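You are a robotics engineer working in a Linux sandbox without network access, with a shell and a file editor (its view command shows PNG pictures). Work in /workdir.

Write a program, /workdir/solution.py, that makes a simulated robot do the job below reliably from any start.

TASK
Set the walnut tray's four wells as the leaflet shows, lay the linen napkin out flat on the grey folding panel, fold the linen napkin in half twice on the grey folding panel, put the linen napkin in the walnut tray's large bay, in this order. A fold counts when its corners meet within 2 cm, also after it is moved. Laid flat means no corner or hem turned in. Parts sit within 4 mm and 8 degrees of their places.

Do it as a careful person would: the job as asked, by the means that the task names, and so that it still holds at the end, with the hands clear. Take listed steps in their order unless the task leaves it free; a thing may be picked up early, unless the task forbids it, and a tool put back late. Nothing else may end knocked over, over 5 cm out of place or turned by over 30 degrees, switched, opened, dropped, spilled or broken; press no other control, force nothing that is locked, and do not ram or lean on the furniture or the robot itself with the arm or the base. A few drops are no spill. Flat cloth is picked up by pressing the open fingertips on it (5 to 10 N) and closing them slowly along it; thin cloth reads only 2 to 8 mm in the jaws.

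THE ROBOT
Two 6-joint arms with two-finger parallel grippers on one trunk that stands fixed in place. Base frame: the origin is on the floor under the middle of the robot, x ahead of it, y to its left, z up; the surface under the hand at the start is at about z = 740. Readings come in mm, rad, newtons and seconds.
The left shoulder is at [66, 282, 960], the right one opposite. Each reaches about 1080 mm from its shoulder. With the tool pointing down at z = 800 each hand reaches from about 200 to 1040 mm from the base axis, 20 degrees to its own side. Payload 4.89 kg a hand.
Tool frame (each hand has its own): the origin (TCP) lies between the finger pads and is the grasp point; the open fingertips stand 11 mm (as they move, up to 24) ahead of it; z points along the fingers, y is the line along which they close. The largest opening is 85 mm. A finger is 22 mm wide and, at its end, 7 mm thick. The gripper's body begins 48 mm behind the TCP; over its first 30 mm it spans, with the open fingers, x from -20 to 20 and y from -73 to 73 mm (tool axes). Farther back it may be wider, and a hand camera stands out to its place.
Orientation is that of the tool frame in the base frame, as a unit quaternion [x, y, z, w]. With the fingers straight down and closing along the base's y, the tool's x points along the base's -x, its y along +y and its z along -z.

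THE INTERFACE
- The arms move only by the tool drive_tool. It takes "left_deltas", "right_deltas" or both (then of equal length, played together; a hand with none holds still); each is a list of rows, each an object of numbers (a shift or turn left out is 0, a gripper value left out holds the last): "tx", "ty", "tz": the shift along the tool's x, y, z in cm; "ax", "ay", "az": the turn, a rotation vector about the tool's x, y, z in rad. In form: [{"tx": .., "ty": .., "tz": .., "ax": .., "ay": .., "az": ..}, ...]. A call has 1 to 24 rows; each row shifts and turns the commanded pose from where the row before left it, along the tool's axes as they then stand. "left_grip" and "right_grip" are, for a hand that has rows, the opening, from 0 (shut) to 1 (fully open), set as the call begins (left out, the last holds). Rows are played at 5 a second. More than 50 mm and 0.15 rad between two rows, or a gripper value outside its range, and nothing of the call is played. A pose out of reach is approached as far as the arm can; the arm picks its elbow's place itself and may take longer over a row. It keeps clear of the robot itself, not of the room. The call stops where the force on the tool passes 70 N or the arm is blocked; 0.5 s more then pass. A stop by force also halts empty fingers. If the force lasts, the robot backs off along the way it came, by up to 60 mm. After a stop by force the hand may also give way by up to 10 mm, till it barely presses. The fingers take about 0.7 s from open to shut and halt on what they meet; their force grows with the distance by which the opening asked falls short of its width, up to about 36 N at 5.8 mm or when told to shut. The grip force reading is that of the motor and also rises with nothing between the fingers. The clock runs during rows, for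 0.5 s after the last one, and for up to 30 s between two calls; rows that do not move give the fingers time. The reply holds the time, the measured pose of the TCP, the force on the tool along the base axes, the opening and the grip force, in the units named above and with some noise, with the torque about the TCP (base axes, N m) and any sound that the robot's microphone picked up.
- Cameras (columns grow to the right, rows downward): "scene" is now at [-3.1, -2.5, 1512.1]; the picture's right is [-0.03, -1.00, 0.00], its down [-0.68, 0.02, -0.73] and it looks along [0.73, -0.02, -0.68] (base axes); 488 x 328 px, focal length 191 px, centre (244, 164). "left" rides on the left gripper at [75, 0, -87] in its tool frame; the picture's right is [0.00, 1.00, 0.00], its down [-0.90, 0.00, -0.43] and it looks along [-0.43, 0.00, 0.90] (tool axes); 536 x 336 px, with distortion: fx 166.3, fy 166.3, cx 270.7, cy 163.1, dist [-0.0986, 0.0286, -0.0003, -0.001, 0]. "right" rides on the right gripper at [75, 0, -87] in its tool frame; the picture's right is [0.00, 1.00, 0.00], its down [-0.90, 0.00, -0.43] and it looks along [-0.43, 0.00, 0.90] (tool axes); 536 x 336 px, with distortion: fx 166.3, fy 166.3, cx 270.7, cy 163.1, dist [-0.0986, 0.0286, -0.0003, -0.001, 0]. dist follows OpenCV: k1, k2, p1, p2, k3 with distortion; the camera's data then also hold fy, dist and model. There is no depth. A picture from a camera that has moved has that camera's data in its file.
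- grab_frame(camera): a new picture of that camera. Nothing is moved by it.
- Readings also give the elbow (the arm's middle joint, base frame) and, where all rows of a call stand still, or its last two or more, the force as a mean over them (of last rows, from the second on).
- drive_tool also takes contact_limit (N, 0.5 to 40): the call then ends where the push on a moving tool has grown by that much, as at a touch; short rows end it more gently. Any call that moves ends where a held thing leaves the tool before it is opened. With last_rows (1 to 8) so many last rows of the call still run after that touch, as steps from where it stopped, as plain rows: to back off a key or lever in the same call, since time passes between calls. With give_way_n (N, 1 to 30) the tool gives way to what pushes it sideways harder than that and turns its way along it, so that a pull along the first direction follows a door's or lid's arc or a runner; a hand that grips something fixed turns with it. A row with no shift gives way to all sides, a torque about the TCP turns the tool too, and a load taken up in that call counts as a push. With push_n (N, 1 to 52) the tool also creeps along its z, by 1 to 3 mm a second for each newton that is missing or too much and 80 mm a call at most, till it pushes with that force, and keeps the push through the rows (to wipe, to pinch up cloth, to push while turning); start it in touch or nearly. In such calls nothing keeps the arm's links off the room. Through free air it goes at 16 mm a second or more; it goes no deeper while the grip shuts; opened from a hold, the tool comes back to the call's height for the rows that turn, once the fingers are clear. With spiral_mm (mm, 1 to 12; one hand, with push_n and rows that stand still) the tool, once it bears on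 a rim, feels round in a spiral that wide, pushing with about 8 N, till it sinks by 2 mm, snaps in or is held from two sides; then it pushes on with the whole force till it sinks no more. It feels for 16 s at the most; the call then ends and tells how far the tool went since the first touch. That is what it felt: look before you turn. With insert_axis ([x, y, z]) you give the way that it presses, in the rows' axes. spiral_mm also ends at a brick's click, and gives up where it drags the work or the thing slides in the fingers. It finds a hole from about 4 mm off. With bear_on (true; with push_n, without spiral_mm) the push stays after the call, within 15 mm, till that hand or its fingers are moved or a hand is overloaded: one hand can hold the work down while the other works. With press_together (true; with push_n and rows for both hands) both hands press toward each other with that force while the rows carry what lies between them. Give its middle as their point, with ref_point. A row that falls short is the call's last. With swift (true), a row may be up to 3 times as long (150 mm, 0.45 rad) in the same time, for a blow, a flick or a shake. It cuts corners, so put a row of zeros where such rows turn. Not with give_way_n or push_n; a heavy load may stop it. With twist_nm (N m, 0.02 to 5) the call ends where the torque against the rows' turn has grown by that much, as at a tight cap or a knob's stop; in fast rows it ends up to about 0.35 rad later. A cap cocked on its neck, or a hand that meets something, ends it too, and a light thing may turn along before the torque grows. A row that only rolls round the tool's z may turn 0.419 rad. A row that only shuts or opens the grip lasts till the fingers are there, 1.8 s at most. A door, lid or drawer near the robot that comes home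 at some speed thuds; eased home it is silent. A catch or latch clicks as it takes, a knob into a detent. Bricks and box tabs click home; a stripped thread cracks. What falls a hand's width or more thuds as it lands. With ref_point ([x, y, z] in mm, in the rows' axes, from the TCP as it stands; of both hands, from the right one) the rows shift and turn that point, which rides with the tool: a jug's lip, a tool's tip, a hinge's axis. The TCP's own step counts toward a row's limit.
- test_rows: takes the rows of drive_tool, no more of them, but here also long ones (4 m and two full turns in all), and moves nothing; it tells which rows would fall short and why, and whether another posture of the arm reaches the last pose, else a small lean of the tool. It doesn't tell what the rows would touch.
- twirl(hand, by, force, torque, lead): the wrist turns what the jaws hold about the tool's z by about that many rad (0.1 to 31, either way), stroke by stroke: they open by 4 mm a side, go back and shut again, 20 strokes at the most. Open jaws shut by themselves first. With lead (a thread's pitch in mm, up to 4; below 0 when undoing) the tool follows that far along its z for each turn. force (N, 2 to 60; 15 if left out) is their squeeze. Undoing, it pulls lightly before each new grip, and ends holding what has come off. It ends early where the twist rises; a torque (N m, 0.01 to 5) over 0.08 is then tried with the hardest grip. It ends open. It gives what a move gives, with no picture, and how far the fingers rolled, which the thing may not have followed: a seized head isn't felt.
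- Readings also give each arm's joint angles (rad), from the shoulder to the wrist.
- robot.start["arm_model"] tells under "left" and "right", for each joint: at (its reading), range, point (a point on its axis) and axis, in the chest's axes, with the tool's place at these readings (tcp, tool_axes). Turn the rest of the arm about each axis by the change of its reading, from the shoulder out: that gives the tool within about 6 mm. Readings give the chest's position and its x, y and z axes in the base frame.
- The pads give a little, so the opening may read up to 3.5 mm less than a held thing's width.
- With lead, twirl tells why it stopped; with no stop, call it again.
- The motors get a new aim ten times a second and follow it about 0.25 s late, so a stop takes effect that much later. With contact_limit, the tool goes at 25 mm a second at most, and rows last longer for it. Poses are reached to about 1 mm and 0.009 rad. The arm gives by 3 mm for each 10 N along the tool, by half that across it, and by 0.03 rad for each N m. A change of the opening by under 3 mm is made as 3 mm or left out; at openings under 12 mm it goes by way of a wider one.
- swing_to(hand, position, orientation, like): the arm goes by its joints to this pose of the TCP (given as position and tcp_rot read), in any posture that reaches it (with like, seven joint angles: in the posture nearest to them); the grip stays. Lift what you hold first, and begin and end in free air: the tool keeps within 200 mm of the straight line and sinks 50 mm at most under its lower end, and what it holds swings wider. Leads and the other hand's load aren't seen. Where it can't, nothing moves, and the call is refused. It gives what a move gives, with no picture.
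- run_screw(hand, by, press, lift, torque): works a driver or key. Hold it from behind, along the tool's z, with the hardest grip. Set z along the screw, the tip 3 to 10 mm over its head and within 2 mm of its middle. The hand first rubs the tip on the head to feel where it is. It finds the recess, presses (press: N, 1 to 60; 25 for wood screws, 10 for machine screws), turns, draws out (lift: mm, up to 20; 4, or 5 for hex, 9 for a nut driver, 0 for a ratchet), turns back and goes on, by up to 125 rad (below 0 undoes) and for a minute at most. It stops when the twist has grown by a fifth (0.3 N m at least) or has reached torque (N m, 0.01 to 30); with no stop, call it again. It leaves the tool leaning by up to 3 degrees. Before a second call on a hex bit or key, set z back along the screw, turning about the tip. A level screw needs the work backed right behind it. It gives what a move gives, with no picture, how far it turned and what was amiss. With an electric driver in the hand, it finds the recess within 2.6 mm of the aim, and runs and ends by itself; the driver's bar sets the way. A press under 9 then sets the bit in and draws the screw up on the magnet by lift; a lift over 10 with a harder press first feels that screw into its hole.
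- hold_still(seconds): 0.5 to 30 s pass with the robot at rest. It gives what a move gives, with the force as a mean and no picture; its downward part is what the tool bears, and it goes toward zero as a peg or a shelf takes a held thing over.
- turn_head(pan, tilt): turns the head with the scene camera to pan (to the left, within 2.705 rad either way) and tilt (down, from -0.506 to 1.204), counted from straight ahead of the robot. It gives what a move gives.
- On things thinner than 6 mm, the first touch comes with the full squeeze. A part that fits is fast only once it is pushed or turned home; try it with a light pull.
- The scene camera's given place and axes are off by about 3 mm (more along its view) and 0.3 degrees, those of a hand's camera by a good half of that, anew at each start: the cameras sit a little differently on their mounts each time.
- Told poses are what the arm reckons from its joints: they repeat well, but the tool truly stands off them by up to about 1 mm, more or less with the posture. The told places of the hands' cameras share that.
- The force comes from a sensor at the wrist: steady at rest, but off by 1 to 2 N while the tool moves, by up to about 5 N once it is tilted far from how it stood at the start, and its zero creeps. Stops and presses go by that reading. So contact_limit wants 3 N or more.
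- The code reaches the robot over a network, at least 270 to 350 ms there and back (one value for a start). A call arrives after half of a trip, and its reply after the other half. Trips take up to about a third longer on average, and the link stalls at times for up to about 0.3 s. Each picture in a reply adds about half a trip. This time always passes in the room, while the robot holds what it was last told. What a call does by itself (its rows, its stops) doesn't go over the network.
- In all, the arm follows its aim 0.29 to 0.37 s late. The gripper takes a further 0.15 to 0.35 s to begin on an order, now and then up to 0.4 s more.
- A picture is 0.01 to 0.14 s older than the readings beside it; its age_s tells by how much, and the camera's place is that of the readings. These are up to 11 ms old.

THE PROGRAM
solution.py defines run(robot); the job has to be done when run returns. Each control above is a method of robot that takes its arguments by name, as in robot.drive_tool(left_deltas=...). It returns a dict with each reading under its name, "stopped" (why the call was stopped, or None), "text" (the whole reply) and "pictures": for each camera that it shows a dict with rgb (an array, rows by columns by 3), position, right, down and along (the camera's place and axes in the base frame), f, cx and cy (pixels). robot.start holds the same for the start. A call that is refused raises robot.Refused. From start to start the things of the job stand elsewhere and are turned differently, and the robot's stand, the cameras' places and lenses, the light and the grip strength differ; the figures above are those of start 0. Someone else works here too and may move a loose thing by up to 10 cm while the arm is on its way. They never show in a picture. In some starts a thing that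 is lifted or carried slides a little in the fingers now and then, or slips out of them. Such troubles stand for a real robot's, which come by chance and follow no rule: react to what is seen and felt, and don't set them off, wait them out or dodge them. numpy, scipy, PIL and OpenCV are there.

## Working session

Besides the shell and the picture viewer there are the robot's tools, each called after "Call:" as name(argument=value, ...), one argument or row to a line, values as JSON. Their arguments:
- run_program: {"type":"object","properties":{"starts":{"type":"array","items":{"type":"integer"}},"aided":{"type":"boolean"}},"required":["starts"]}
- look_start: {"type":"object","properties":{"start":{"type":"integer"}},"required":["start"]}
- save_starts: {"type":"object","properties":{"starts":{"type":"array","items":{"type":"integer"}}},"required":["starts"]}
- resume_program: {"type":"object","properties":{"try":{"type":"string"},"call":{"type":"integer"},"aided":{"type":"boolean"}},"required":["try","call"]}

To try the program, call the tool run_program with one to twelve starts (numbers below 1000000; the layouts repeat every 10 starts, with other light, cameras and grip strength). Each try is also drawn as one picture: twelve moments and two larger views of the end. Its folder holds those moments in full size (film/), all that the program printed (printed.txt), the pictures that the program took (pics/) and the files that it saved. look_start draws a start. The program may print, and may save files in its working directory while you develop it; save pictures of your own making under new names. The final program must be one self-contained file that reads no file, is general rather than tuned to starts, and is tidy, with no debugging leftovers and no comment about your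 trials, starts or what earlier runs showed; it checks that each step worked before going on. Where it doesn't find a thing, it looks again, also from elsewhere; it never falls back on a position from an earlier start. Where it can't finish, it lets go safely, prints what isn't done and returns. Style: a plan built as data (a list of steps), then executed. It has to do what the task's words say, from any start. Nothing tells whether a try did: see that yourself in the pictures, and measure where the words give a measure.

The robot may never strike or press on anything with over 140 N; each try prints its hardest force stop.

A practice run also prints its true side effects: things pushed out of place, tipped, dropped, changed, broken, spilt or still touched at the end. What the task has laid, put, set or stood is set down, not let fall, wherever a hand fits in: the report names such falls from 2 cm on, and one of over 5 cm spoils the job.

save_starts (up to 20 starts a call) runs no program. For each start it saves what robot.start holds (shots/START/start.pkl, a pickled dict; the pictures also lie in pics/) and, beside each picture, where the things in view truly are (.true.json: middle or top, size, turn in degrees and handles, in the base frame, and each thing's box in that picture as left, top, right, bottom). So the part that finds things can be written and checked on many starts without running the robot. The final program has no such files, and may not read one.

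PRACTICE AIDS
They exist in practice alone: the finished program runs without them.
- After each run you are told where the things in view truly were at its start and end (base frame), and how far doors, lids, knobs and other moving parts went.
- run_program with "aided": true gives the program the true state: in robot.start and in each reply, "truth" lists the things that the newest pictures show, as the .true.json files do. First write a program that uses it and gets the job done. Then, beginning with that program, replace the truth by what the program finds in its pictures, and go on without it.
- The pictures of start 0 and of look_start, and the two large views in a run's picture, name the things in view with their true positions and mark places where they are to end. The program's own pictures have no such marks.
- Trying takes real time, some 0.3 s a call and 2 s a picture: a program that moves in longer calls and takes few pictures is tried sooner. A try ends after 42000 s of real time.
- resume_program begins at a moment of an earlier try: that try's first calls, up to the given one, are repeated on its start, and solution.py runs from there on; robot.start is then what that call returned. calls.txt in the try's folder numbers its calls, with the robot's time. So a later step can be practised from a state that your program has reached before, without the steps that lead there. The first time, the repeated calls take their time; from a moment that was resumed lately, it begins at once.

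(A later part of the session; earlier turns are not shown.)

View /workdir/tmp/a.png

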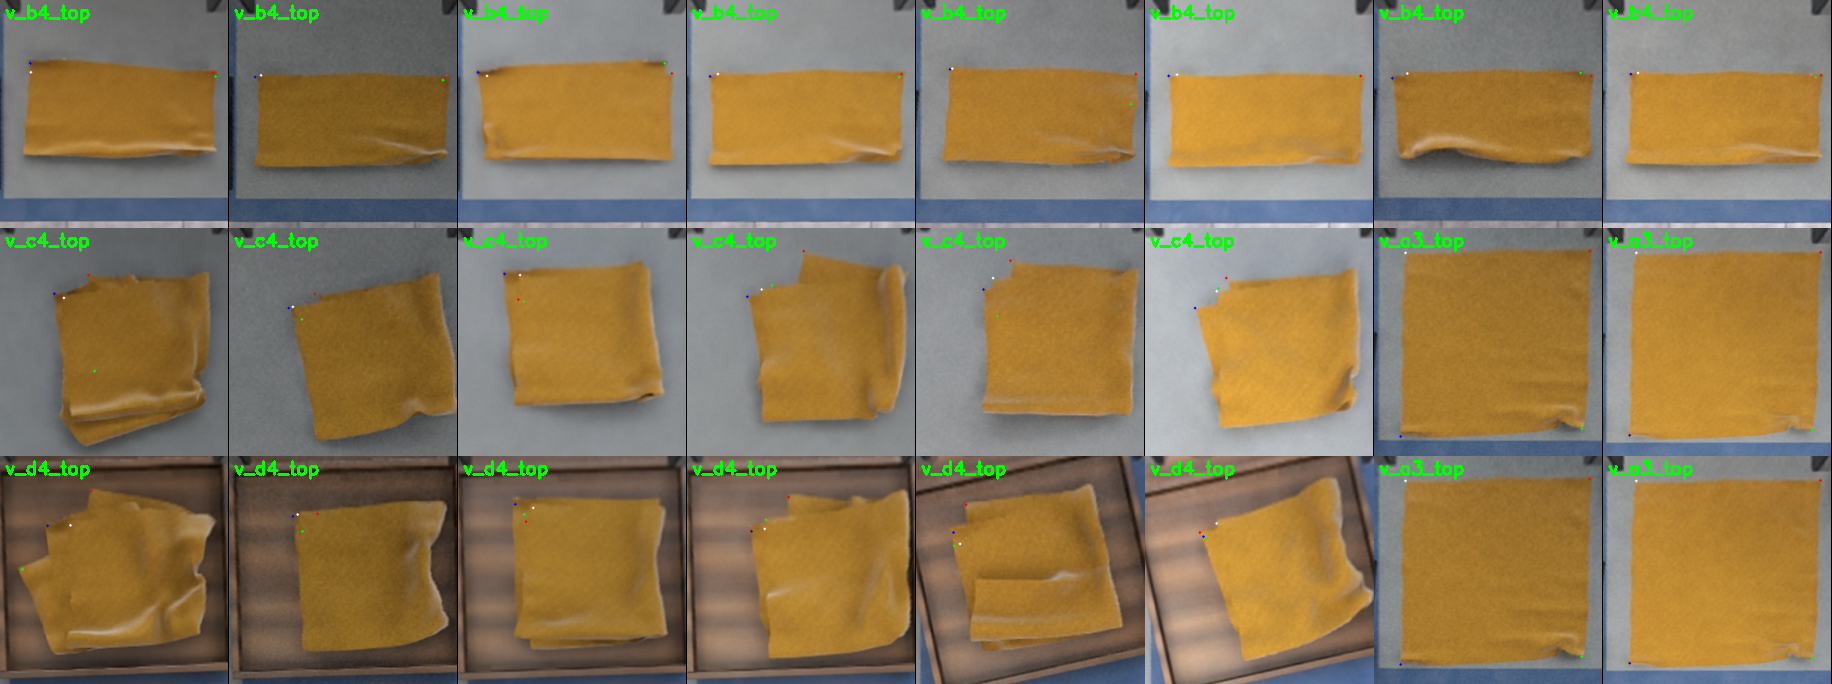

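```bash
cd /workdir; wc -l src/*.py dev/*.py; cat src/a_core.py
```

```text
   236 src/a_core.py
   248 src/b_see.py
   407 src/c_serve.py
    42 src/e_main.py
    52 dev/aid.py
    18 dev/e1.py
    20 dev/e10.py
    20 dev/e11.py
    25 dev/e2.py
    38 dev/e3.py
    15 dev/e4.py
    31 dev/e5.py
    13 dev/e6.py
    13 dev/e7.py
    22 dev/e8.py
    39 dev/e9.py
    56 dev/f1.py
    13 dev/f2.py
    13 dev/g1.py
    20 dev/g2.py
    10 dev/ld.py
    68 dev/lib0.py
   159 dev/lib1.py
   115 dev/m0.py
    55 dev/m1.py
    45 dev/m2.py
    42 dev/mock.py
    18 dev/mont.py
   124 dev/n0.py
    10 dev/n1.py
    14 dev/t1.py
    30 dev/t2.py
    24 dev/t3.py
    23 dev/t4.py
    10 dev/t5.py
    30 dev/t6.py
    11 dev/t7.py
    14 dev/wrap.py
  2143 total
"""Plate a cafe gourmand: desserts into the tray's wells, then a twice-folded napkin into its bay.

Lengths are in mm, angles in degrees, all in the robot's base frame.
"""
import itertools
import math
from collections import namedtuple

import cv2
import numpy as np
from scipy import ndimage, optimize
from scipy.spatial.transform import Rotation

LEFT, RIGHT = HANDS = ("left", "right")
TABLE = 740.0
UP = np.array([0.0, 0.0, 1.0])
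FULLY_OPEN = 85.0
FARTHEST = 1000.0
CAMERA_ON_TOOL = np.array([75.0, 0.0, -87.0])
GRIPPER_COLOUR = np.array([1.01, 1.0, 1.04])
SHOULDER = {LEFT: np.array([60.0, 420.0, 960.0]), RIGHT: np.array([60.0, -420.0, 960.0])}
REST = {LEFT: (600.0, 400.0, 980.0), RIGHT: (600.0, -480.0, 980.0)}


class Trouble(Exception):
    """A step did not work."""


# ---------------------------------------------------------------- geometry

Pose = namedtuple("Pose", "at axes")


def unit(v):
    return np.asarray(v, float) / np.linalg.norm(v)


def heading(v):
    return math.degrees(math.atan2(v[1], v[0]))


def toward(angle):
    return np.array([math.cos(math.radians(angle)), math.sin(math.radians(angle))])


def across(v):
    """The vector a quarter turn to the left of v."""
    return np.array([-v[1], v[0]])


def wrapped(angle):
    return (angle + 180.0) % 360.0 - 180.0


def gap(a, b):
    return float(np.linalg.norm(np.asarray(a, float)[:2] - np.asarray(b, float)[:2]))


def point(xy, z):
    """Points with the x and y of xy at the height z."""
    xy = np.asarray(xy, float)[..., :2]
    return np.concatenate([xy, np.broadcast_to(z, xy.shape[:-1])[..., None]], -1)


def tool_axes(yaw, lean=0.0, lean_to=None):
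    """Fingers down, the camera on the side opposite to yaw, the fingers leaning toward lean_to."""
    upright = Rotation.from_euler("z", yaw, degrees=True).as_matrix() @ np.diag([-1.0, 1.0, -1.0])
    hinge = point(-across(toward(yaw if lean_to is None else lean_to)), 0.0)
    return Rotation.from_rotvec(hinge * math.radians(lean)).as_matrix() @ upright


def finger_length(opening):
    """How far the fingertips stand ahead of the TCP."""
    return 24.0 - 13.0 * (opening / FULLY_OPEN) ** 2.6


def posture(hand, pose):
    """The span from shoulder to wrist and the roll of the last joint that a pose asks for."""
    along = pose.axes[:, 2]
    wrist = pose.at - 242.0 * along - SHOULDER[hand]
    swing = math.degrees(math.asin(min(1.0, 134.0 / math.hypot(wrist[0], wrist[1]))))
    side = point(across(toward(heading(wrist) + (swing if hand == LEFT else -swing))), 0.0)
    link = unit(np.cross(along, side))
    ahead = -pose.axes[:, 0]
    roll = math.degrees(math.atan2(np.cross(link, ahead) @ -along, link @ ahead))
    return float(np.linalg.norm(wrist - side * (wrist @ side) - 100.0 * link)), roll


def reaches(hand, pose, span_limit=798.0):
    span, roll = posture(hand, pose)
    return span < span_limit and abs(roll) < 160.0


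def vantage(hand, xy, z, yaw):
    """A pose with the camera over xy and about that yaw; short of xy where the arm does not reach."""
    inward = unit(SHOULDER[hand][:2] - xy[:2])
    for short in np.arange(0.0, 600.0, 15.0):
        for turn in sorted(range(-170, 181, 10), key=abs):
            axes = tool_axes(yaw + turn)
            pose = Pose(point(xy[:2] + short * inward, z) - axes @ CAMERA_ON_TOOL, axes)
            if reaches(hand, pose) and pose.at[0] < FARTHEST:
                return pose
    raise Trouble("no place to look from")


def raised(pose, by):
    return Pose(pose.at + by * UP, pose.axes)


def at_height(pose, z):
    return Pose(point(pose.at, z), pose.axes)


# ---------------------------------------------------------------- the robot

def white_balanced(rgb):
    """A hand camera's picture without its colour cast, judged by the gripper's body at the lower edge."""
    middle = rgb.shape[1] // 2
    body = rgb[-45:-5, middle - 28:middle + 28].mean(axis=(0, 1)) / GRIPPER_COLOUR
    return rgb * np.clip((body[1] / body) ** 0.8, 0.8, 1.25).astype(np.float32)


class View:
    """One picture with the camera that took it."""

    def __init__(self, picture, shift=(0.0, 0.0, 0.0)):
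        self.rgb = white_balanced(np.asarray(picture["rgb"], np.float32))
        self.origin = np.array(picture["position"], float) + shift
        self.axes = np.array([picture["right"], picture["down"], picture["along"]], float)
        self.focal = np.array([picture["f"], picture.get("fy") or picture["f"]])
        self.centre = np.array([picture["cx"], picture["cy"]], float)
        self.dist = np.zeros(5) if picture.get("dist") is None else np.array(picture["dist"], float)

    def pixels(self, points):
        local = (np.asarray(points, float) - self.origin) @ self.axes.T
        x, y = np.moveaxis(local[..., :2] / np.maximum(local[..., 2:], 1e-3), -1, 0)
        r2 = np.minimum(x * x + y * y, 25.0)
        k1, k2, p1, p2, k3 = self.dist
        radial = 1 + r2 * (k1 + r2 * (k2 + r2 * k3))
        bent = np.stack([x * radial + 2 * p1 * x * y + p2 * (r2 + 2 * x * x),
                         y * radial + 2 * p2 * x * y + p1 * (r2 + 2 * y * y)], -1)
        return bent * self.focal + self.centre


class Rig:
    """The two arms and their cameras."""

    def __init__(self, robot):
        self.robot = robot
        self.readings = robot.start
        self.mount_error = {hand: np.zeros(3) for hand in HANDS}

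    def pose(self, hand):
        return Pose(np.array(self.readings[hand + "_position"], float),
                    Rotation.from_quat(self.readings[hand + "_tcp_rot"]).as_matrix())

    def opening(self, hand):
        return self.readings[hand + "_opening"]

    def squeeze(self, hand):
        return self.readings[hand + "_gripper_force"]

    def force(self, hand):
        return np.array(self.readings[hand + "_contact_force"], float)

    def _play(self, rows, grip, how):
        """Play rows for one or both hands; gives the reason for a stop, or None."""
        count = len(next(iter(rows.values())))
        for first in range(0, count, 24):
            call = {hand + "_deltas": rows[hand][first:first + 24] for hand in rows}
            if grip is not None and first == 0:
                call.update({hand + "_grip": min(grip / FULLY_OPEN, 1.0) for hand in rows})
            self.readings = self.robot.drive_tool(**call, **how)
            if self.readings["stopped"]:
                return self.readings["stopped"]
        return None

    @staticmethod
    def _turn(hand, start, end):
        """The turn between two poses, the way round that keeps the last joint within its range."""
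        turn = Rotation.from_matrix(start.axes.T @ end.axes).as_rotvec()
        if abs(posture(hand, end)[1] - posture(hand, start)[1] + math.degrees(turn[2])) > 180.0:
            turn = turn - 2 * math.pi * unit(turn)
        return turn

    def follow(self, stations, step=45.0, grip=None, settle=0, **how):
        """Go in straight lines through stations, each a {hand: pose}, in rows of at most step mm."""
        here = {hand: self.pose(hand) for hand in stations[0]}
        rows = {hand: [] for hand in here}
        for station in stations:
            turns = {hand: self._turn(hand, here[hand], station[hand]) for hand in here}
            count = math.ceil(max(max(np.linalg.norm(station[hand].at - here[hand].at) / step,
                                      np.linalg.norm(turns[hand]) / 0.145, 1.0) for hand in here))
            for hand, (at, axes) in here.items():
                shift, turn = (station[hand].at - at) / count / 10.0, turns[hand] / count
                for _ in range(count):
                    values = [*(axes.T @ shift), *turn]
                    rows[hand].append(dict(zip(("tx", "ty", "tz", "ax", "ay", "az"), map(float, values))))
                    axes = axes @ Rotation.from_rotvec(turn).as_matrix()
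            here = station
        return self._play({hand: rows[hand] + [{}] * settle for hand in rows}, grip, how)

    def move(self, hand, *poses, **how):
        return self.follow([{hand: pose} for pose in poses], **how)

    def stay(self, hands, rows, grip=None, **how):
        return self._play({hand: [{}] * rows for hand in hands}, grip, how)

    def travel(self, goals, clear=880.0, **how):
        """Take empty hands to {hand: pose}, crossing no lower than the height clear."""
        def lifted(poses):
            return {hand: at_height(pose, max(pose.at[2], clear)) for hand, pose in poses.items()}
        here = {hand: self.pose(hand) for hand in goals}
        if min(pose.at[2] for pose in here.values()) < clear - 30.0:
            self.follow([lifted(here)])
        low = min(pose.at[2] for pose in goals.values()) < clear
        stop = self.follow([lifted(goals), goals] if low else [goals], **how)
        if stop:
            raise Trouble(f"the arm was stopped on its way: {stop}")

    def rest(self, *hands):
        away = {hand: Pose(np.array(REST[hand]), tool_axes(0.0)) for hand in hands
                if np.linalg.norm(self.pose(hand).at - REST[hand]) > 20.0}
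        if away:
            self.travel(away, grip=FULLY_OPEN)

    def picture(self, hand):
        return self.robot.grab_frame(camera=hand)["pictures"][hand]

    def view(self, hand):
        return View(self.picture(hand), self.pose(hand).axes @ self.mount_error[hand])

    def look_down(self, hand, xy, z, yaw=0.0):
        """Bring the hand's camera to the height z over xy, or as near to that as it gets, and take a view."""
        self.travel({hand: vantage(hand, xy, z, yaw)}, clear=min(z - 90.0, 880.0), grip=FULLY_OPEN)
        return self.view(hand)
```

```bash
cd /workdir; cat dev/m0.py dev/m1.py dev/m2.py; cat dev/aid.py dev/wrap.py dev/build.sh dev/lg.sh
```

```text
import os,re
def variant():
    m=re.search(r'start(\d+)',os.getcwd()); return int(m.group(1)) if m else 0
def nap(rig):
    r=rig.robot.grab_frame(camera='scene'); _take(r.get('truth')); return np.array(TRUTH['linen napkin']['own_corners'])[:,:2]
def state(rig,tag):
    C=nap(rig); n=TRUTH['linen napkin']; K=np.array(n['own_corners'])
    log(tag,str([[int(x) for x in c] for c in K]).replace(' ',''),f"{n['lies_open']:.2f}",n['top_z'],'d',str([round(np.linalg.norm(K[i]-K[j])) for i,j in((0,1),(1,2),(2,3),(3,0),(0,2),(1,3))])); return C
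def snap(rig,tag,cams=HANDS):
    for c in cams:
        im=rig.robot.grab_frame(camera=c)['pictures'][c]['rgb']
        cv2.imwrite(f'v_{tag}_{c}.png',(im if c=='scene' else im[::-1,::-1])[...,::-1])
def quad(view,c,half=260,z=743):
    ch=Chart(view,np.array(c)-half,np.array(c)+half,z,1.5); m=ch.largest(ch.orange&~ch.wood|(ch.blue<-.45)&(ch.red>.1),9); pts=ch.xy[m]
    if len(pts)<100: return np.array(c)+75*np.array([[1,-1],[-1,-1],[-1,1],[1,1.]])
    _,_,t=cv2.minAreaRect(pts.astype(np.float32)); t=(t+45)%90-45
    return np.array([pts[np.argmax(pts@toward(t+a))] for a in(-45,-135,135,45)])   # far right, near right, near left, far left
def topview(rig,tag,c,half=190,z=1100):
    rig.follow([{h:at_height(rig.pose(h),max(840,rig.pose(h).at[2])) for h in HANDS}],step=30)
    rig.travel({LEFT:Pose(np.array([600,330,930.]),tool_axes(0))},grip=85,clear=840)
    rig.travel({RIGHT:vantage(RIGHT,np.array(c)-(.2*(z-740),0),z,0)},grip=85,clear=840)
    v=rig.view(RIGHT); im=top(v,c[0]-half,c[0]+half,c[1]-half,c[1]+half,742,half/190)[...,::-1].copy()
    C=state(rig,tag)
    for i,p in enumerate(C): cv2.circle(im,(int((c[1]+half-p[1])*190/half),int((c[0]+half-p[0])*190/half)),2,[(0,0,255),(0,255,0),(255,0,0),(255,255,255)][i],-1)
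    cv2.imwrite(f'v_{tag}_top.png',im)
    Q=quad(v,c); log('   quad',Q); return Q
def tips(rig,h): p=rig.pose(h); return p.at+24*p.axes[:,2]
def tip_pose(xy,height,axes):
    return Pose(point(xy,TABLE+height+11*abs(axes[2,0])+7*abs(axes[2,1]))-24.0*axes[:,2],axes)
def leaning(hand,xy,height,yaw,to=None,least=0):
    to=heading(xy-SHOULDER[hand][:2]) if to is None else to
    for lean in range(int(least),46):
        p=tip_pose(xy,height,tool_axes(yaw,lean,to))
        if reaches(hand,p): break
    else: log('UNREACHABLE',hand,xy,height,yaw)
    return p
def level(hand,xy,yaw,least=0):
    return leaning(hand,xy,0,yaw,yaw if toward(yaw)@(xy-SHOULDER[hand][:2])>0 else yaw+180,least)
def shifted(p,v): return Pose(p.at+point(np.array(v,float),0.),p.axes)
def pinch(rig,poses,op=36,F=7,inward=None,steps=4):
    hs=list(poses)
    rig.travel({h:raised(p,35) for h,p in poses.items()},grip=op,clear=830)
    rig.follow([{h:raised(p,5) for h,p in poses.items()}],step=20)
    rig.stay(hs,5,push_n=F); z=[rig.pose(h).at[2]-poses[h].at[2] for h in hs]
    if inward is not None:
        for k in range(1,steps):
            rig.follow([{h:shifted(rig.pose(h),inward*op/2/steps*(2 if k==1 else 1)) for h in hs}],grip=op*(1-k/steps),push_n=F,settle=1)
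    rig.stay(hs,3,grip=0,push_n=F); rig.stay(hs,1)
    log('pinch',[rig.opening(h) for h in hs],'dz',z,'moved',[rig.pose(h).at-poses[h].at for h in hs])
    return all(.7<rig.opening(h)<14 for h in hs)
def release(rig,hs,op=30,up=45):
    rig.stay(hs,1,grip=op); rig.follow([{h:Pose(rig.pose(h).at-up*rig.pose(h).axes[:,2],rig.pose(h).axes) for h in hs}],step=15)
def edge_pose(hand,xy,out,yaw,op=36,outside=3,least=0):
    return level(hand,xy-(op/2-outside)*out,yaw,least)
def pair(mid,H,w,least=0,turn=0):
    u=toward(90+turn); mid=np.array(mid,float)
    return {LEFT:leaning(LEFT,mid+u*w/2,H,turn-90,turn,least),RIGHT:leaning(RIGHT,mid-u*w/2,H,turn+90,turn,least)}
def fetch(rig,back=70):
    rig.rest(RIGHT); C=state(rig,'start')
    for _ in range(3):
        A,B=C[1],C[2]
        if A[1]<20: break
        u=unit(B-A); out=across(u); p=A+28*u-back*out; q=p+(np.array([865.,-20])-A)
        P=leaning(LEFT,p,0,-60); Q=leaning(LEFT,q,0,-60)
        rig.travel({LEFT:raised(P,55)},grip=0); rig.move(LEFT,raised(P,14),step=15); rig.stay([LEFT],6,push_n=9); dz=rig.pose(LEFT).at[2]-P.at[2]
        rig.move(LEFT,raised(Q,dz),step=15,push_n=9); log('press',dz,'dragged',rig.pose(LEFT).at-Q.at,rig.force(LEFT)); rig.move(LEFT,raised(rig.pose(LEFT),50),step=25)
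        C=state(rig,'slid')
    rig.travel({LEFT:vantage(LEFT,np.array([820,200.]),1020,0)},grip=85); snap(rig,'a0',[LEFT])
def take_corners(rig,y):
    for _ in range(3):
        C=nap(rig); A,B=C[1],C[2]; u=unit(B-A); out=across(u)
        if pinch(rig,{RIGHT:edge_pose(RIGHT,A+14*u,out,heading(u))}): break
        release(rig,[RIGHT])
    q=np.array([880.,y-170]); rig.move(RIGHT,raised(rig.pose(RIGHT),8),leaning(RIGHT,q,8,90),step=20)
    for _ in range(3):
        C=state(rig,'pulled'); A,B=C[1],C[2]; u=unit(B-A); out=across(u)
        if pinch(rig,{LEFT:edge_pose(LEFT,B-14*u,out,heading(-u))}): break
        release(rig,[LEFT])
    snap(rig,'a1')
def lay(rig,y,V,w=270,x=650):
    m=(tips(rig,LEFT)+tips(rig,RIGHT))[:2]/2; t=heading(tips(rig,LEFT)-tips(rig,RIGHT))-90; w0=gap(tips(rig,LEFT),tips(rig,RIGHT)); log('w0',w0,t)
    rig.follow([{h:raised(rig.pose(h),20) for h in HANDS}],step=12)
    rig.follow([pair(m+(20,0),130,(w+w0)/2,turn=t/2),pair((920,y),310,w),pair((1020,y),305,w)],step=28,settle=8)
    state(rig,'hang')
    path=[((1005,290),(900,258),(840,195),(755,105),(702,50),(672,20),(658,8),(646,4)),
          ((1005,290),(860,255),(800,195),(740,105),(702,50),(672,20),(658,8),(646,4))][V]
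    rig.follow([pair((a,y),H,w) for a,H in path],step=16); release(rig,HANDS,36)
def fold1(rig,C,op,lean):
    D,A,B,Cc=C; dl,dr=unit(B-Cc),unit(A-D); L,R=Cc+150*dl,D+150*dr; u=unit(L-R); t=heading(u)-90
    if not pinch(rig,{LEFT:level(LEFT,L-13*u,t-90),RIGHT:level(RIGHT,R+13*u,t+90)},op): raise Trouble('pinch')
    snap(rig,'b0'); m=(L+R)/2; w=gap(L,R)-26; y=m[1]; h=150-op/2
    rig.follow([pair(m,25,w,turn=t),pair(m,h+15,w,turn=t),pair((920,y),h+15,w)],step=18,settle=6); snap(rig,'b1',[LEFT]); state(rig,'hang')
    rig.follow([pair((a,y),H,w,k*lean) for a,H,k in((900,h+6,0),(810,h-24,.3),(760,h-70,.6),(715,20,1),(695,4,1))],step=14)
    snap(rig,'b2',[LEFT]); release(rig,HANDS,14 if lean else 30)
def fold2(rig,Q,op,bias,stationary=True):
    far=(Q[0]+Q[3])/2; near=(Q[1]+Q[2])/2; out=unit(far-near); t=heading(out); v=across(out)
    if not pinch(rig,{RIGHT:edge_pose(RIGHT,far-bias*v*-1,out,t+90,op)},op,inward=-out if stationary else None): raise Trouble('pinch')
    if not pinch(rig,{LEFT:leaning(LEFT,near+18*out,0,t,t,30)},30): raise Trouble('pinch')
    snap(rig,'c0'); P={h:rig.pose(h) for h in HANDS}; h=135
    at=lambda s,H:{k:raised(shifted(p,s*v),H) for k,p in P.items()}
    rig.follow([at(0,25),at(0,h+18),at(130,h+18)],step=18,settle=6); snap(rig,'c1'); state(rig,'hang')
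    rig.follow([at(s,H) for s,H in((110,h+8),(20,h-24),(-30,h-70),(-75,20),(-95,6))],step=14)
    snap(rig,'c2'); release(rig,HANDS,24)
def transfer(rig,Q,op=40):
    t=TRUTH['walnut tray']; tray=Tray(*t['centre'][:2],t['yaw']); bay=tray.place(Tray.BAY_MIDDLE); rig.rest(LEFT)
    u=unit(Q[0]-Q[1]); out=-across(u); yaw=heading(u); mid=(Q[0]+Q[1])/2
    if not pinch(rig,{RIGHT:edge_pose(RIGHT,mid,out,yaw,op,5)},op,inward=-out): return
    snap(rig,'d0',[RIGHT]); m=tips(rig,RIGHT)[:2]
    go=wrapped(min((tray.turn+90*k for k in range(4)),key=lambda a:abs(wrapped(a+90)))); d=toward(go); y1=go+90
    P=lambda xy,H,yaw: leaning(RIGHT,np.array(xy),H,yaw)
    rig.move(RIGHT,P(m,15,yaw),P(m-15*out,80,yaw),P(m-50*out,160,yaw),step=18,settle=3); snap(rig,'d1',[RIGHT]); state(rig,'hang')
    rig.move(RIGHT,P(bay-150*d,160,y1),step=25,settle=4)
    rig.move(RIGHT,*[P(bay+u*d,H+7,y1) for u,H in((-130,135),(-45,100),(0,62),(40,22),(62,7))],step=14); snap(rig,'d3',[RIGHT]); release(rig,[RIGHT],30)
    topview(rig,'d4',bay,130,1000)

def take_corners(rig,y):
    for _ in range(3):
        C=nap(rig); A,B=C[1],C[2]; u=unit(B-A); out=across(u)
        if pinch(rig,{RIGHT:edge_pose(RIGHT,A+14*u,out,heading(u))}): break
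        release(rig,[RIGHT])
    q=np.array([880.,y-145]); rig.move(RIGHT,raised(rig.pose(RIGHT),8),leaning(RIGHT,q,8,90),step=20)
    for _ in range(3):
        C=state(rig,'pulled'); A,B=C[1],C[2]; u=unit(B-A); out=across(u)
        if pinch(rig,{LEFT:edge_pose(LEFT,B-14*u,out,heading(-u))}): break
        release(rig,[LEFT])
    snap(rig,'a1')
def lay(rig,y,V,w=270,x=650):
    m=(tips(rig,LEFT)+tips(rig,RIGHT))[:2]/2; t=heading(tips(rig,LEFT)-tips(rig,RIGHT))-90; w0=gap(tips(rig,LEFT),tips(rig,RIGHT)); log('w0',w0,t)
    rig.follow([{h:raised(rig.pose(h),20) for h in HANDS}],step=12)
    rig.follow([pair(m+(20,0),130,(w+w0)/2,turn=t/2),pair((900,y),340,w)],step=28,settle=8); state(rig,'hang')
    P=pair((900,y),340,w)
    if V==0: rig.robot.hold_still(seconds=8); state(rig,'hang8')
    if V==1:
        for k in (280,286,274): rig.follow([pair((900,y),340,k)],settle=5); state(rig,f'w{k}'); log(rig.force(LEFT),rig.opening(LEFT),rig.opening(RIGHT))
    if V==2:
        for k in (40,0): rig.follow([{LEFT:raised(P[LEFT],k),RIGHT:raised(P[RIGHT],-k)}],settle=8); state(rig,f'tilt{k}')
    rig.follow([pair((1010,y),305,w)],step=28,settle=8); state(rig,'hang')
    path=((1000,290),(900,258),(840,195),(755,105),(702,50),(672,20),(658,8),(646,4))
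    rig.follow([pair((a,y+(max(H-20,0)*.25 if V==3 else 0)*min(1,(1000-a)/100)),H,w) for a,H in path],step=16); release(rig,HANDS,36)
def fold2(rig,Q,F,both,lean=24,op=36):
    far=(Q[0]+Q[3])/2; near=(Q[1]+Q[2])/2; out=unit(far-near); t=heading(out); v=across(out)
    P={RIGHT:level(RIGHT,far-14*out,t),LEFT:leaning(LEFT,near+22*out,0,t,t,lean)}
    if both: ok=pinch(rig,P,op,F)
    else: ok=pinch(rig,{RIGHT:P[RIGHT]},op,F) and pinch(rig,{LEFT:P[LEFT]},op,10)
    if not ok: raise Trouble('pinch')
    snap(rig,'c0'); P={h:rig.pose(h) for h in HANDS}; h=135
    at=lambda s,H:{k:raised(shifted(p,s*v),H) for k,p in P.items()}
    rig.follow([at(0,25),at(0,h+18),at(130,h+18)],step=18,settle=6); snap(rig,'c1'); state(rig,'hang'); log(rig.opening(LEFT),rig.opening(RIGHT))
    rig.follow([at(s,H) for s,H in((110,h+8),(20,h-24),(-30,h-70),(-75,20),(-95,8))],step=14)
    snap(rig,'c2'); state(rig,'down'); release(rig,HANDS,24)
def transfer(rig,Q,kind,op=36):
    t=TRUTH['walnut tray']; tray=Tray(*t['centre'][:2],t['yaw']); bay=tray.place(Tray.BAY_MIDDLE); rig.rest(LEFT)
    u=unit(Q[0]-Q[1]); out=-across(u); yaw=heading(u); mid=(Q[0]+Q[1])/2
    if kind==0: ok=pinch(rig,{RIGHT:raised(tip_pose(mid-(op/2-5)*out,0,tool_axes(yaw,9,heading(-out))),2)},op,12,inward=-out)
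    else: ok=pinch(rig,{RIGHT:raised(tip_pose(mid-(op/2-5)*out,0,tool_axes(yaw,5,heading(-out))),2)},op,22)
    if not ok: return
    snap(rig,'d0',[RIGHT]); m=tips(rig,RIGHT)[:2]; state(rig,'pinched')
    go=wrapped(min((tray.turn+90*k for k in range(4)),key=lambda a:abs(wrapped(a+90)))); d=toward(go); y1=go+90
    P=lambda xy,H,yaw: leaning(RIGHT,np.array(xy),H,yaw)
    rig.move(RIGHT,P(m,15,yaw),P(m-15*out,80,yaw),P(m-50*out,160,yaw),step=18,settle=3); snap(rig,'d1',[RIGHT]); state(rig,'hang')
    rig.move(RIGHT,P(bay-150*d,160,y1),step=25,settle=4)
    rig.move(RIGHT,*[P(bay+u*d,H+7,y1) for u,H in((-130,135),(-45,100),(0,62),(40,22),(66,7))],step=14); snap(rig,'d3',[RIGHT]); release(rig,[RIGHT],30)
    topview(rig,'d4',bay,130,1000)
def run(robot):
    rig=Rig(robot); y=TRUTH['grey folding panel']['top'][1]+25; V=variant()//10
    fetch(rig,35); take_corners(rig,y); lay(rig,y,V%4); topview(rig,'a3',(785,y))
    fold1(rig,nap(rig),36,0); Q=topview(rig,'b4',(760,y))
    fold2(rig,Q,[18,25][V%2],V//2%2); Q=topview(rig,'c4',(760,y-25),130,1000)
    transfer(rig,Q,V%2)

def pinch(rig,poses,op=36,F=7,slow=0,tag=None):
    hs=list(poses)
    rig.travel({h:raised(p,35) for h,p in poses.items()},grip=op,clear=830)
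    rig.follow([{h:raised(p,5) for h,p in poses.items()}],step=20)
    if tag: K0=nap(rig)
    rig.stay(hs,6,push_n=F); z=[rig.pose(h).at[2]-poses[h].at[2] for h in hs]
    if slow:
        for o in np.arange(op-slow,11,-slow): rig.stay(hs,1,grip=o,push_n=F)
    rig.stay(hs,3,grip=0,push_n=F); rig.stay(hs,1)
    log('pinch',op,F,slow,[rig.opening(h) for h in hs],'dz',z,[rig.pose(h).at[2]-poses[h].at[2] for h in hs],*(['drawn',str((nap(rig)-K0).astype(int).tolist()).replace(' ',''),TRUTH['linen napkin']['top_z']] if tag else []))
    return all(.7<rig.opening(h)<14 for h in hs)
def fold1(rig,C,op,F,slow):
    D,A,B,Cc=C; dl,dr=unit(B-Cc),unit(A-D); L,R=Cc+153*dl,D+153*dr; u=unit(L-R); t=heading(u)-90
    if not pinch(rig,{LEFT:level(LEFT,L-14*u,t-90),RIGHT:level(RIGHT,R+14*u,t+90)},op,F,slow,1): raise Trouble('pinch')
    snap(rig,'b0'); m=(L+R)/2; w=gap(L,R)-28; y=m[1]; h=153-(op-20)/2
    rig.follow([pair(m,25,w,turn=t),pair(m,h+22,w,turn=t),pair((940,y),h+22,w)],step=18,settle=6); snap(rig,'b1',[LEFT]); state(rig,'hang'); log(rig.opening(LEFT),rig.opening(RIGHT))
    rig.follow([pair((a,y),H,w) for a,H in((925,h+10),(815,h-26),(765,h-75),(715,20),(695,4))],step=14)
    release(rig,HANDS,30)
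def fold2(rig,Q,op,F,slow,lean=24):
    far=(Q[0]+Q[3])/2; near=(Q[1]+Q[2])/2; out=unit(far-near); t=heading(out); v=across(out)
    P={LEFT:leaning(LEFT,near+24*out,0,t,t,lean),RIGHT:level(RIGHT,far-16*out,t)}
    if not pinch(rig,P,op,F,slow,1): raise Trouble('pinch')
    snap(rig,'c0'); P={h:rig.pose(h) for h in HANDS}; h=155-(op-20)/2
    at=lambda s,H:{k:raised(shifted(p,s*v),H) for k,p in P.items()}
    rig.follow([at(0,25),at(0,h+28),at(140,h+28)],step=18,settle=6); snap(rig,'c1'); state(rig,'hang'); log(rig.opening(LEFT),rig.opening(RIGHT))
    rig.follow([at(s,H) for s,H in((125,h+14),(20,h-26),(-30,h-75),(-75,20),(-95,8))],step=14)
    release(rig,HANDS,24)
def transfer(rig,Q,op,F,slow):
    t=TRUTH['walnut tray']; tray=Tray(*t['centre'][:2],t['yaw']); bay=tray.place(Tray.BAY_MIDDLE); rig.rest(LEFT)
    u=unit(Q[0]-Q[1]); out=-across(u); yaw=heading(u); mid=(Q[0]+Q[1])/2
    if not pinch(rig,{RIGHT:raised(tip_pose(mid-(op/2-5)*out,0,tool_axes(yaw,heading((op,3.5)),heading(-out))),3)},op,F,slow,1): return
    snap(rig,'d0',[RIGHT]); m=tips(rig,RIGHT)[:2]
    go=wrapped(min((tray.turn+90*k for k in range(4)),key=lambda a:abs(wrapped(a+90)))); d=toward(go); y1=go+90
    P=lambda xy,H,yaw: leaning(RIGHT,np.array(xy),H,yaw)
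    rig.move(RIGHT,P(m,15,yaw),P(m-15*out,80,yaw),P(m-50*out,180,yaw),step=18,settle=3); snap(rig,'d1',[RIGHT]); state(rig,'hang'); log(rig.opening(RIGHT))
    rig.move(RIGHT,P(bay-160*d,180,y1),step=25,settle=4)
    rig.move(RIGHT,*[P(bay+u*d,H+7,y1) for u,H in((-140,150),(-45,110),(0,66),(42,22),(68,7))],step=14); release(rig,[RIGHT],30)
    topview(rig,'d4',bay,130,1000)
def run(robot):
    rig=Rig(robot); y=TRUTH['grey folding panel']['top'][1]+25; V=variant()//10; L=variant()%10==4
    fetch(rig,35); take_corners(rig,y); lay(rig,y,9); topview(rig,'a3',(785,y)); slow=[0,6][V//2%2]
    fold1(rig,nap(rig),[44,56][V%2],[7,13][L],slow); Q=topview(rig,'b4',(760,y))
    fold2(rig,Q,[52,66][V%2],[15,23][L],slow); Q=topview(rig,'c4',(760,y-25),130,1000)
    transfer(rig,Q,[44,56][V%2],20,slow)


# ---------------------------------------------------------------- dev helpers
import pickle,sys,traceback
SHOTS=[]; TRUTH={}; LOG=[]
def _take(T):
    T=T.get('things') if isinstance(T,dict) else T
    for t in T or []: TRUTH[t['name']]=t
def _picture(self,camera):
    r=self.robot.grab_frame(camera=camera); _take(r.get('truth'))
    f=sys._getframe(1); names=[]
    while f and len(names)<4: names.append(f.f_code.co_name); f=f.f_back
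    tag=[n for n in names if n not in('view','look_down','<genexpr>','<listcomp>','<dictcomp>','w')][0]
    SHOTS.append(dict(tag=tag,t=self.readings['clock'],cam=camera,pic=r['pictures'][camera],truth=dict(TRUTH),pose=tuple(self.pose(camera)) if camera!='scene' else None,err=self.mount_error.get(camera)))
    log(f'   pic#{len(SHOTS)-1}',camera,tag)
    return r['pictures'][camera]
Rig.picture=_picture
def fmt(x):
    if isinstance(x,Dessert): return x.name[:4]
    if isinstance(x,(float,np.floating)): return f'{x:.1f}'
    if isinstance(x,(tuple,list,np.ndarray)): return '('+' '.join(fmt(y) for y in x)+')' if len(x)<9 else '..'
    if isinstance(x,dict): return '{'+' '.join(f'{k}:{fmt(v)}' for k,v in x.items())+'}'
    return str(x) if isinstance(x,(str,int,bool,np.bool_,np.integer,type(None))) else ''
RIG=[]
def log(*a): LOG.append((f"{RIG[0].readings['clock']:.0f} " if RIG else '')+' '.join(fmt(x) for x in a))
_init=Rig.__init__
def _i(self,robot): _init(self,robot); RIG[:]=[self]; _take(robot.start.get('truth'))
Rig.__init__=_i
_play=Rig._play
def _p(self,rows,grip,how):
    s=_play(self,rows,grip,how)
    if s and not('contact_limit' in how and 'left the tool' not in s and 'block' not in s): log('   STOP',s[:90])
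    return s
Rig._play=_p
def traced(*names):
    G=globals()
    for n in names:
        def mk(f,n):
            def w(*a,**k):
                r=f(*a,**k); rd=RIG[0].readings
                log(n,*[x for x in a if isinstance(x,(str,Dessert))],'->',r,*([(rd['left_opening'],rd['left_gripper_force'],rd['right_opening'],rd['right_gripper_force'])] if n in('pick_up','pinch') else []))
                return r
            return w
        if n in G: G[n]=mk(G[n],n)
def dump():
    pickle.dump(SHOTS,open('shots.pkl','wb')); open('log.txt','w').write('\n'.join(LOG)+'\n')
def layout():
    return {92:0,-48:1,147:2,-165:3,103:4,164:5,-95:6,-41:7,109:8,113:9}[int(round(TRUTH['walnut tray']['yaw']))]
def top(v,x0,x1,y0,y1,z=740,res=1.):
    X,Y=np.meshgrid(np.arange(x1,x0,-res),np.arange(y1,y0,-res),indexing='ij')
    uv=v.pixels(np.stack([X,Y,X*0+z],-1)).astype(np.float32)
    return cv2.remap(v.rgb,uv[...,0],uv[...,1],cv2.INTER_CUBIC).clip(0,255).astype(np.uint8)

traced('sight','pick_up','set_down','offset_from_well','tray_aside','best_rim_hold','mount_error','find_tray','pinch')
_ts=Table.tray_stands
def _t(self,view):
    r=_ts(self,view); t=self.tray.fitted(view); log('tray_stands',r,round(gap(t,self.tray),1),f'{t.outline_fit(view,3.):.2f}'); return r
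Table.tray_stands=_t
_carry=carry
def carry(table,held,*a,**k):
    r=_carry(table,held,*a,**k); log('carry',r is not None,table.rig.opening(held.hand),table.rig.squeeze(held.hand)); return r
_run=run
def run(robot):
    try: _run(robot)
    except Exception: print(traceback.format_exc()[-500:])
    finally: dump()
#!/bin/bash
# dev build: sources + logging wrappers (+ optional experiment file that redefines things)
cd /workdir; { cat src/a_core.py src/b_see.py src/c_serve.py; [ -f src/d_napkin.py ] && cat src/d_napkin.py; cat src/e_main.py dev/aid.py "$@" dev/wrap.py; } > solution.py; python3 -c "import solution"
#!/bin/bash
# lg.sh run pattern starts...
r=$1; p=$2; shift 2
for s in "$@"; do echo == $s; grep -v 'pic#\|pinch ->\|quad\| start \|UNREACH' /workdir/runs/${r}_start$s/log.txt | sed 's/ moved.*//' | grep -E "$p" | cut -c1-130; done
```

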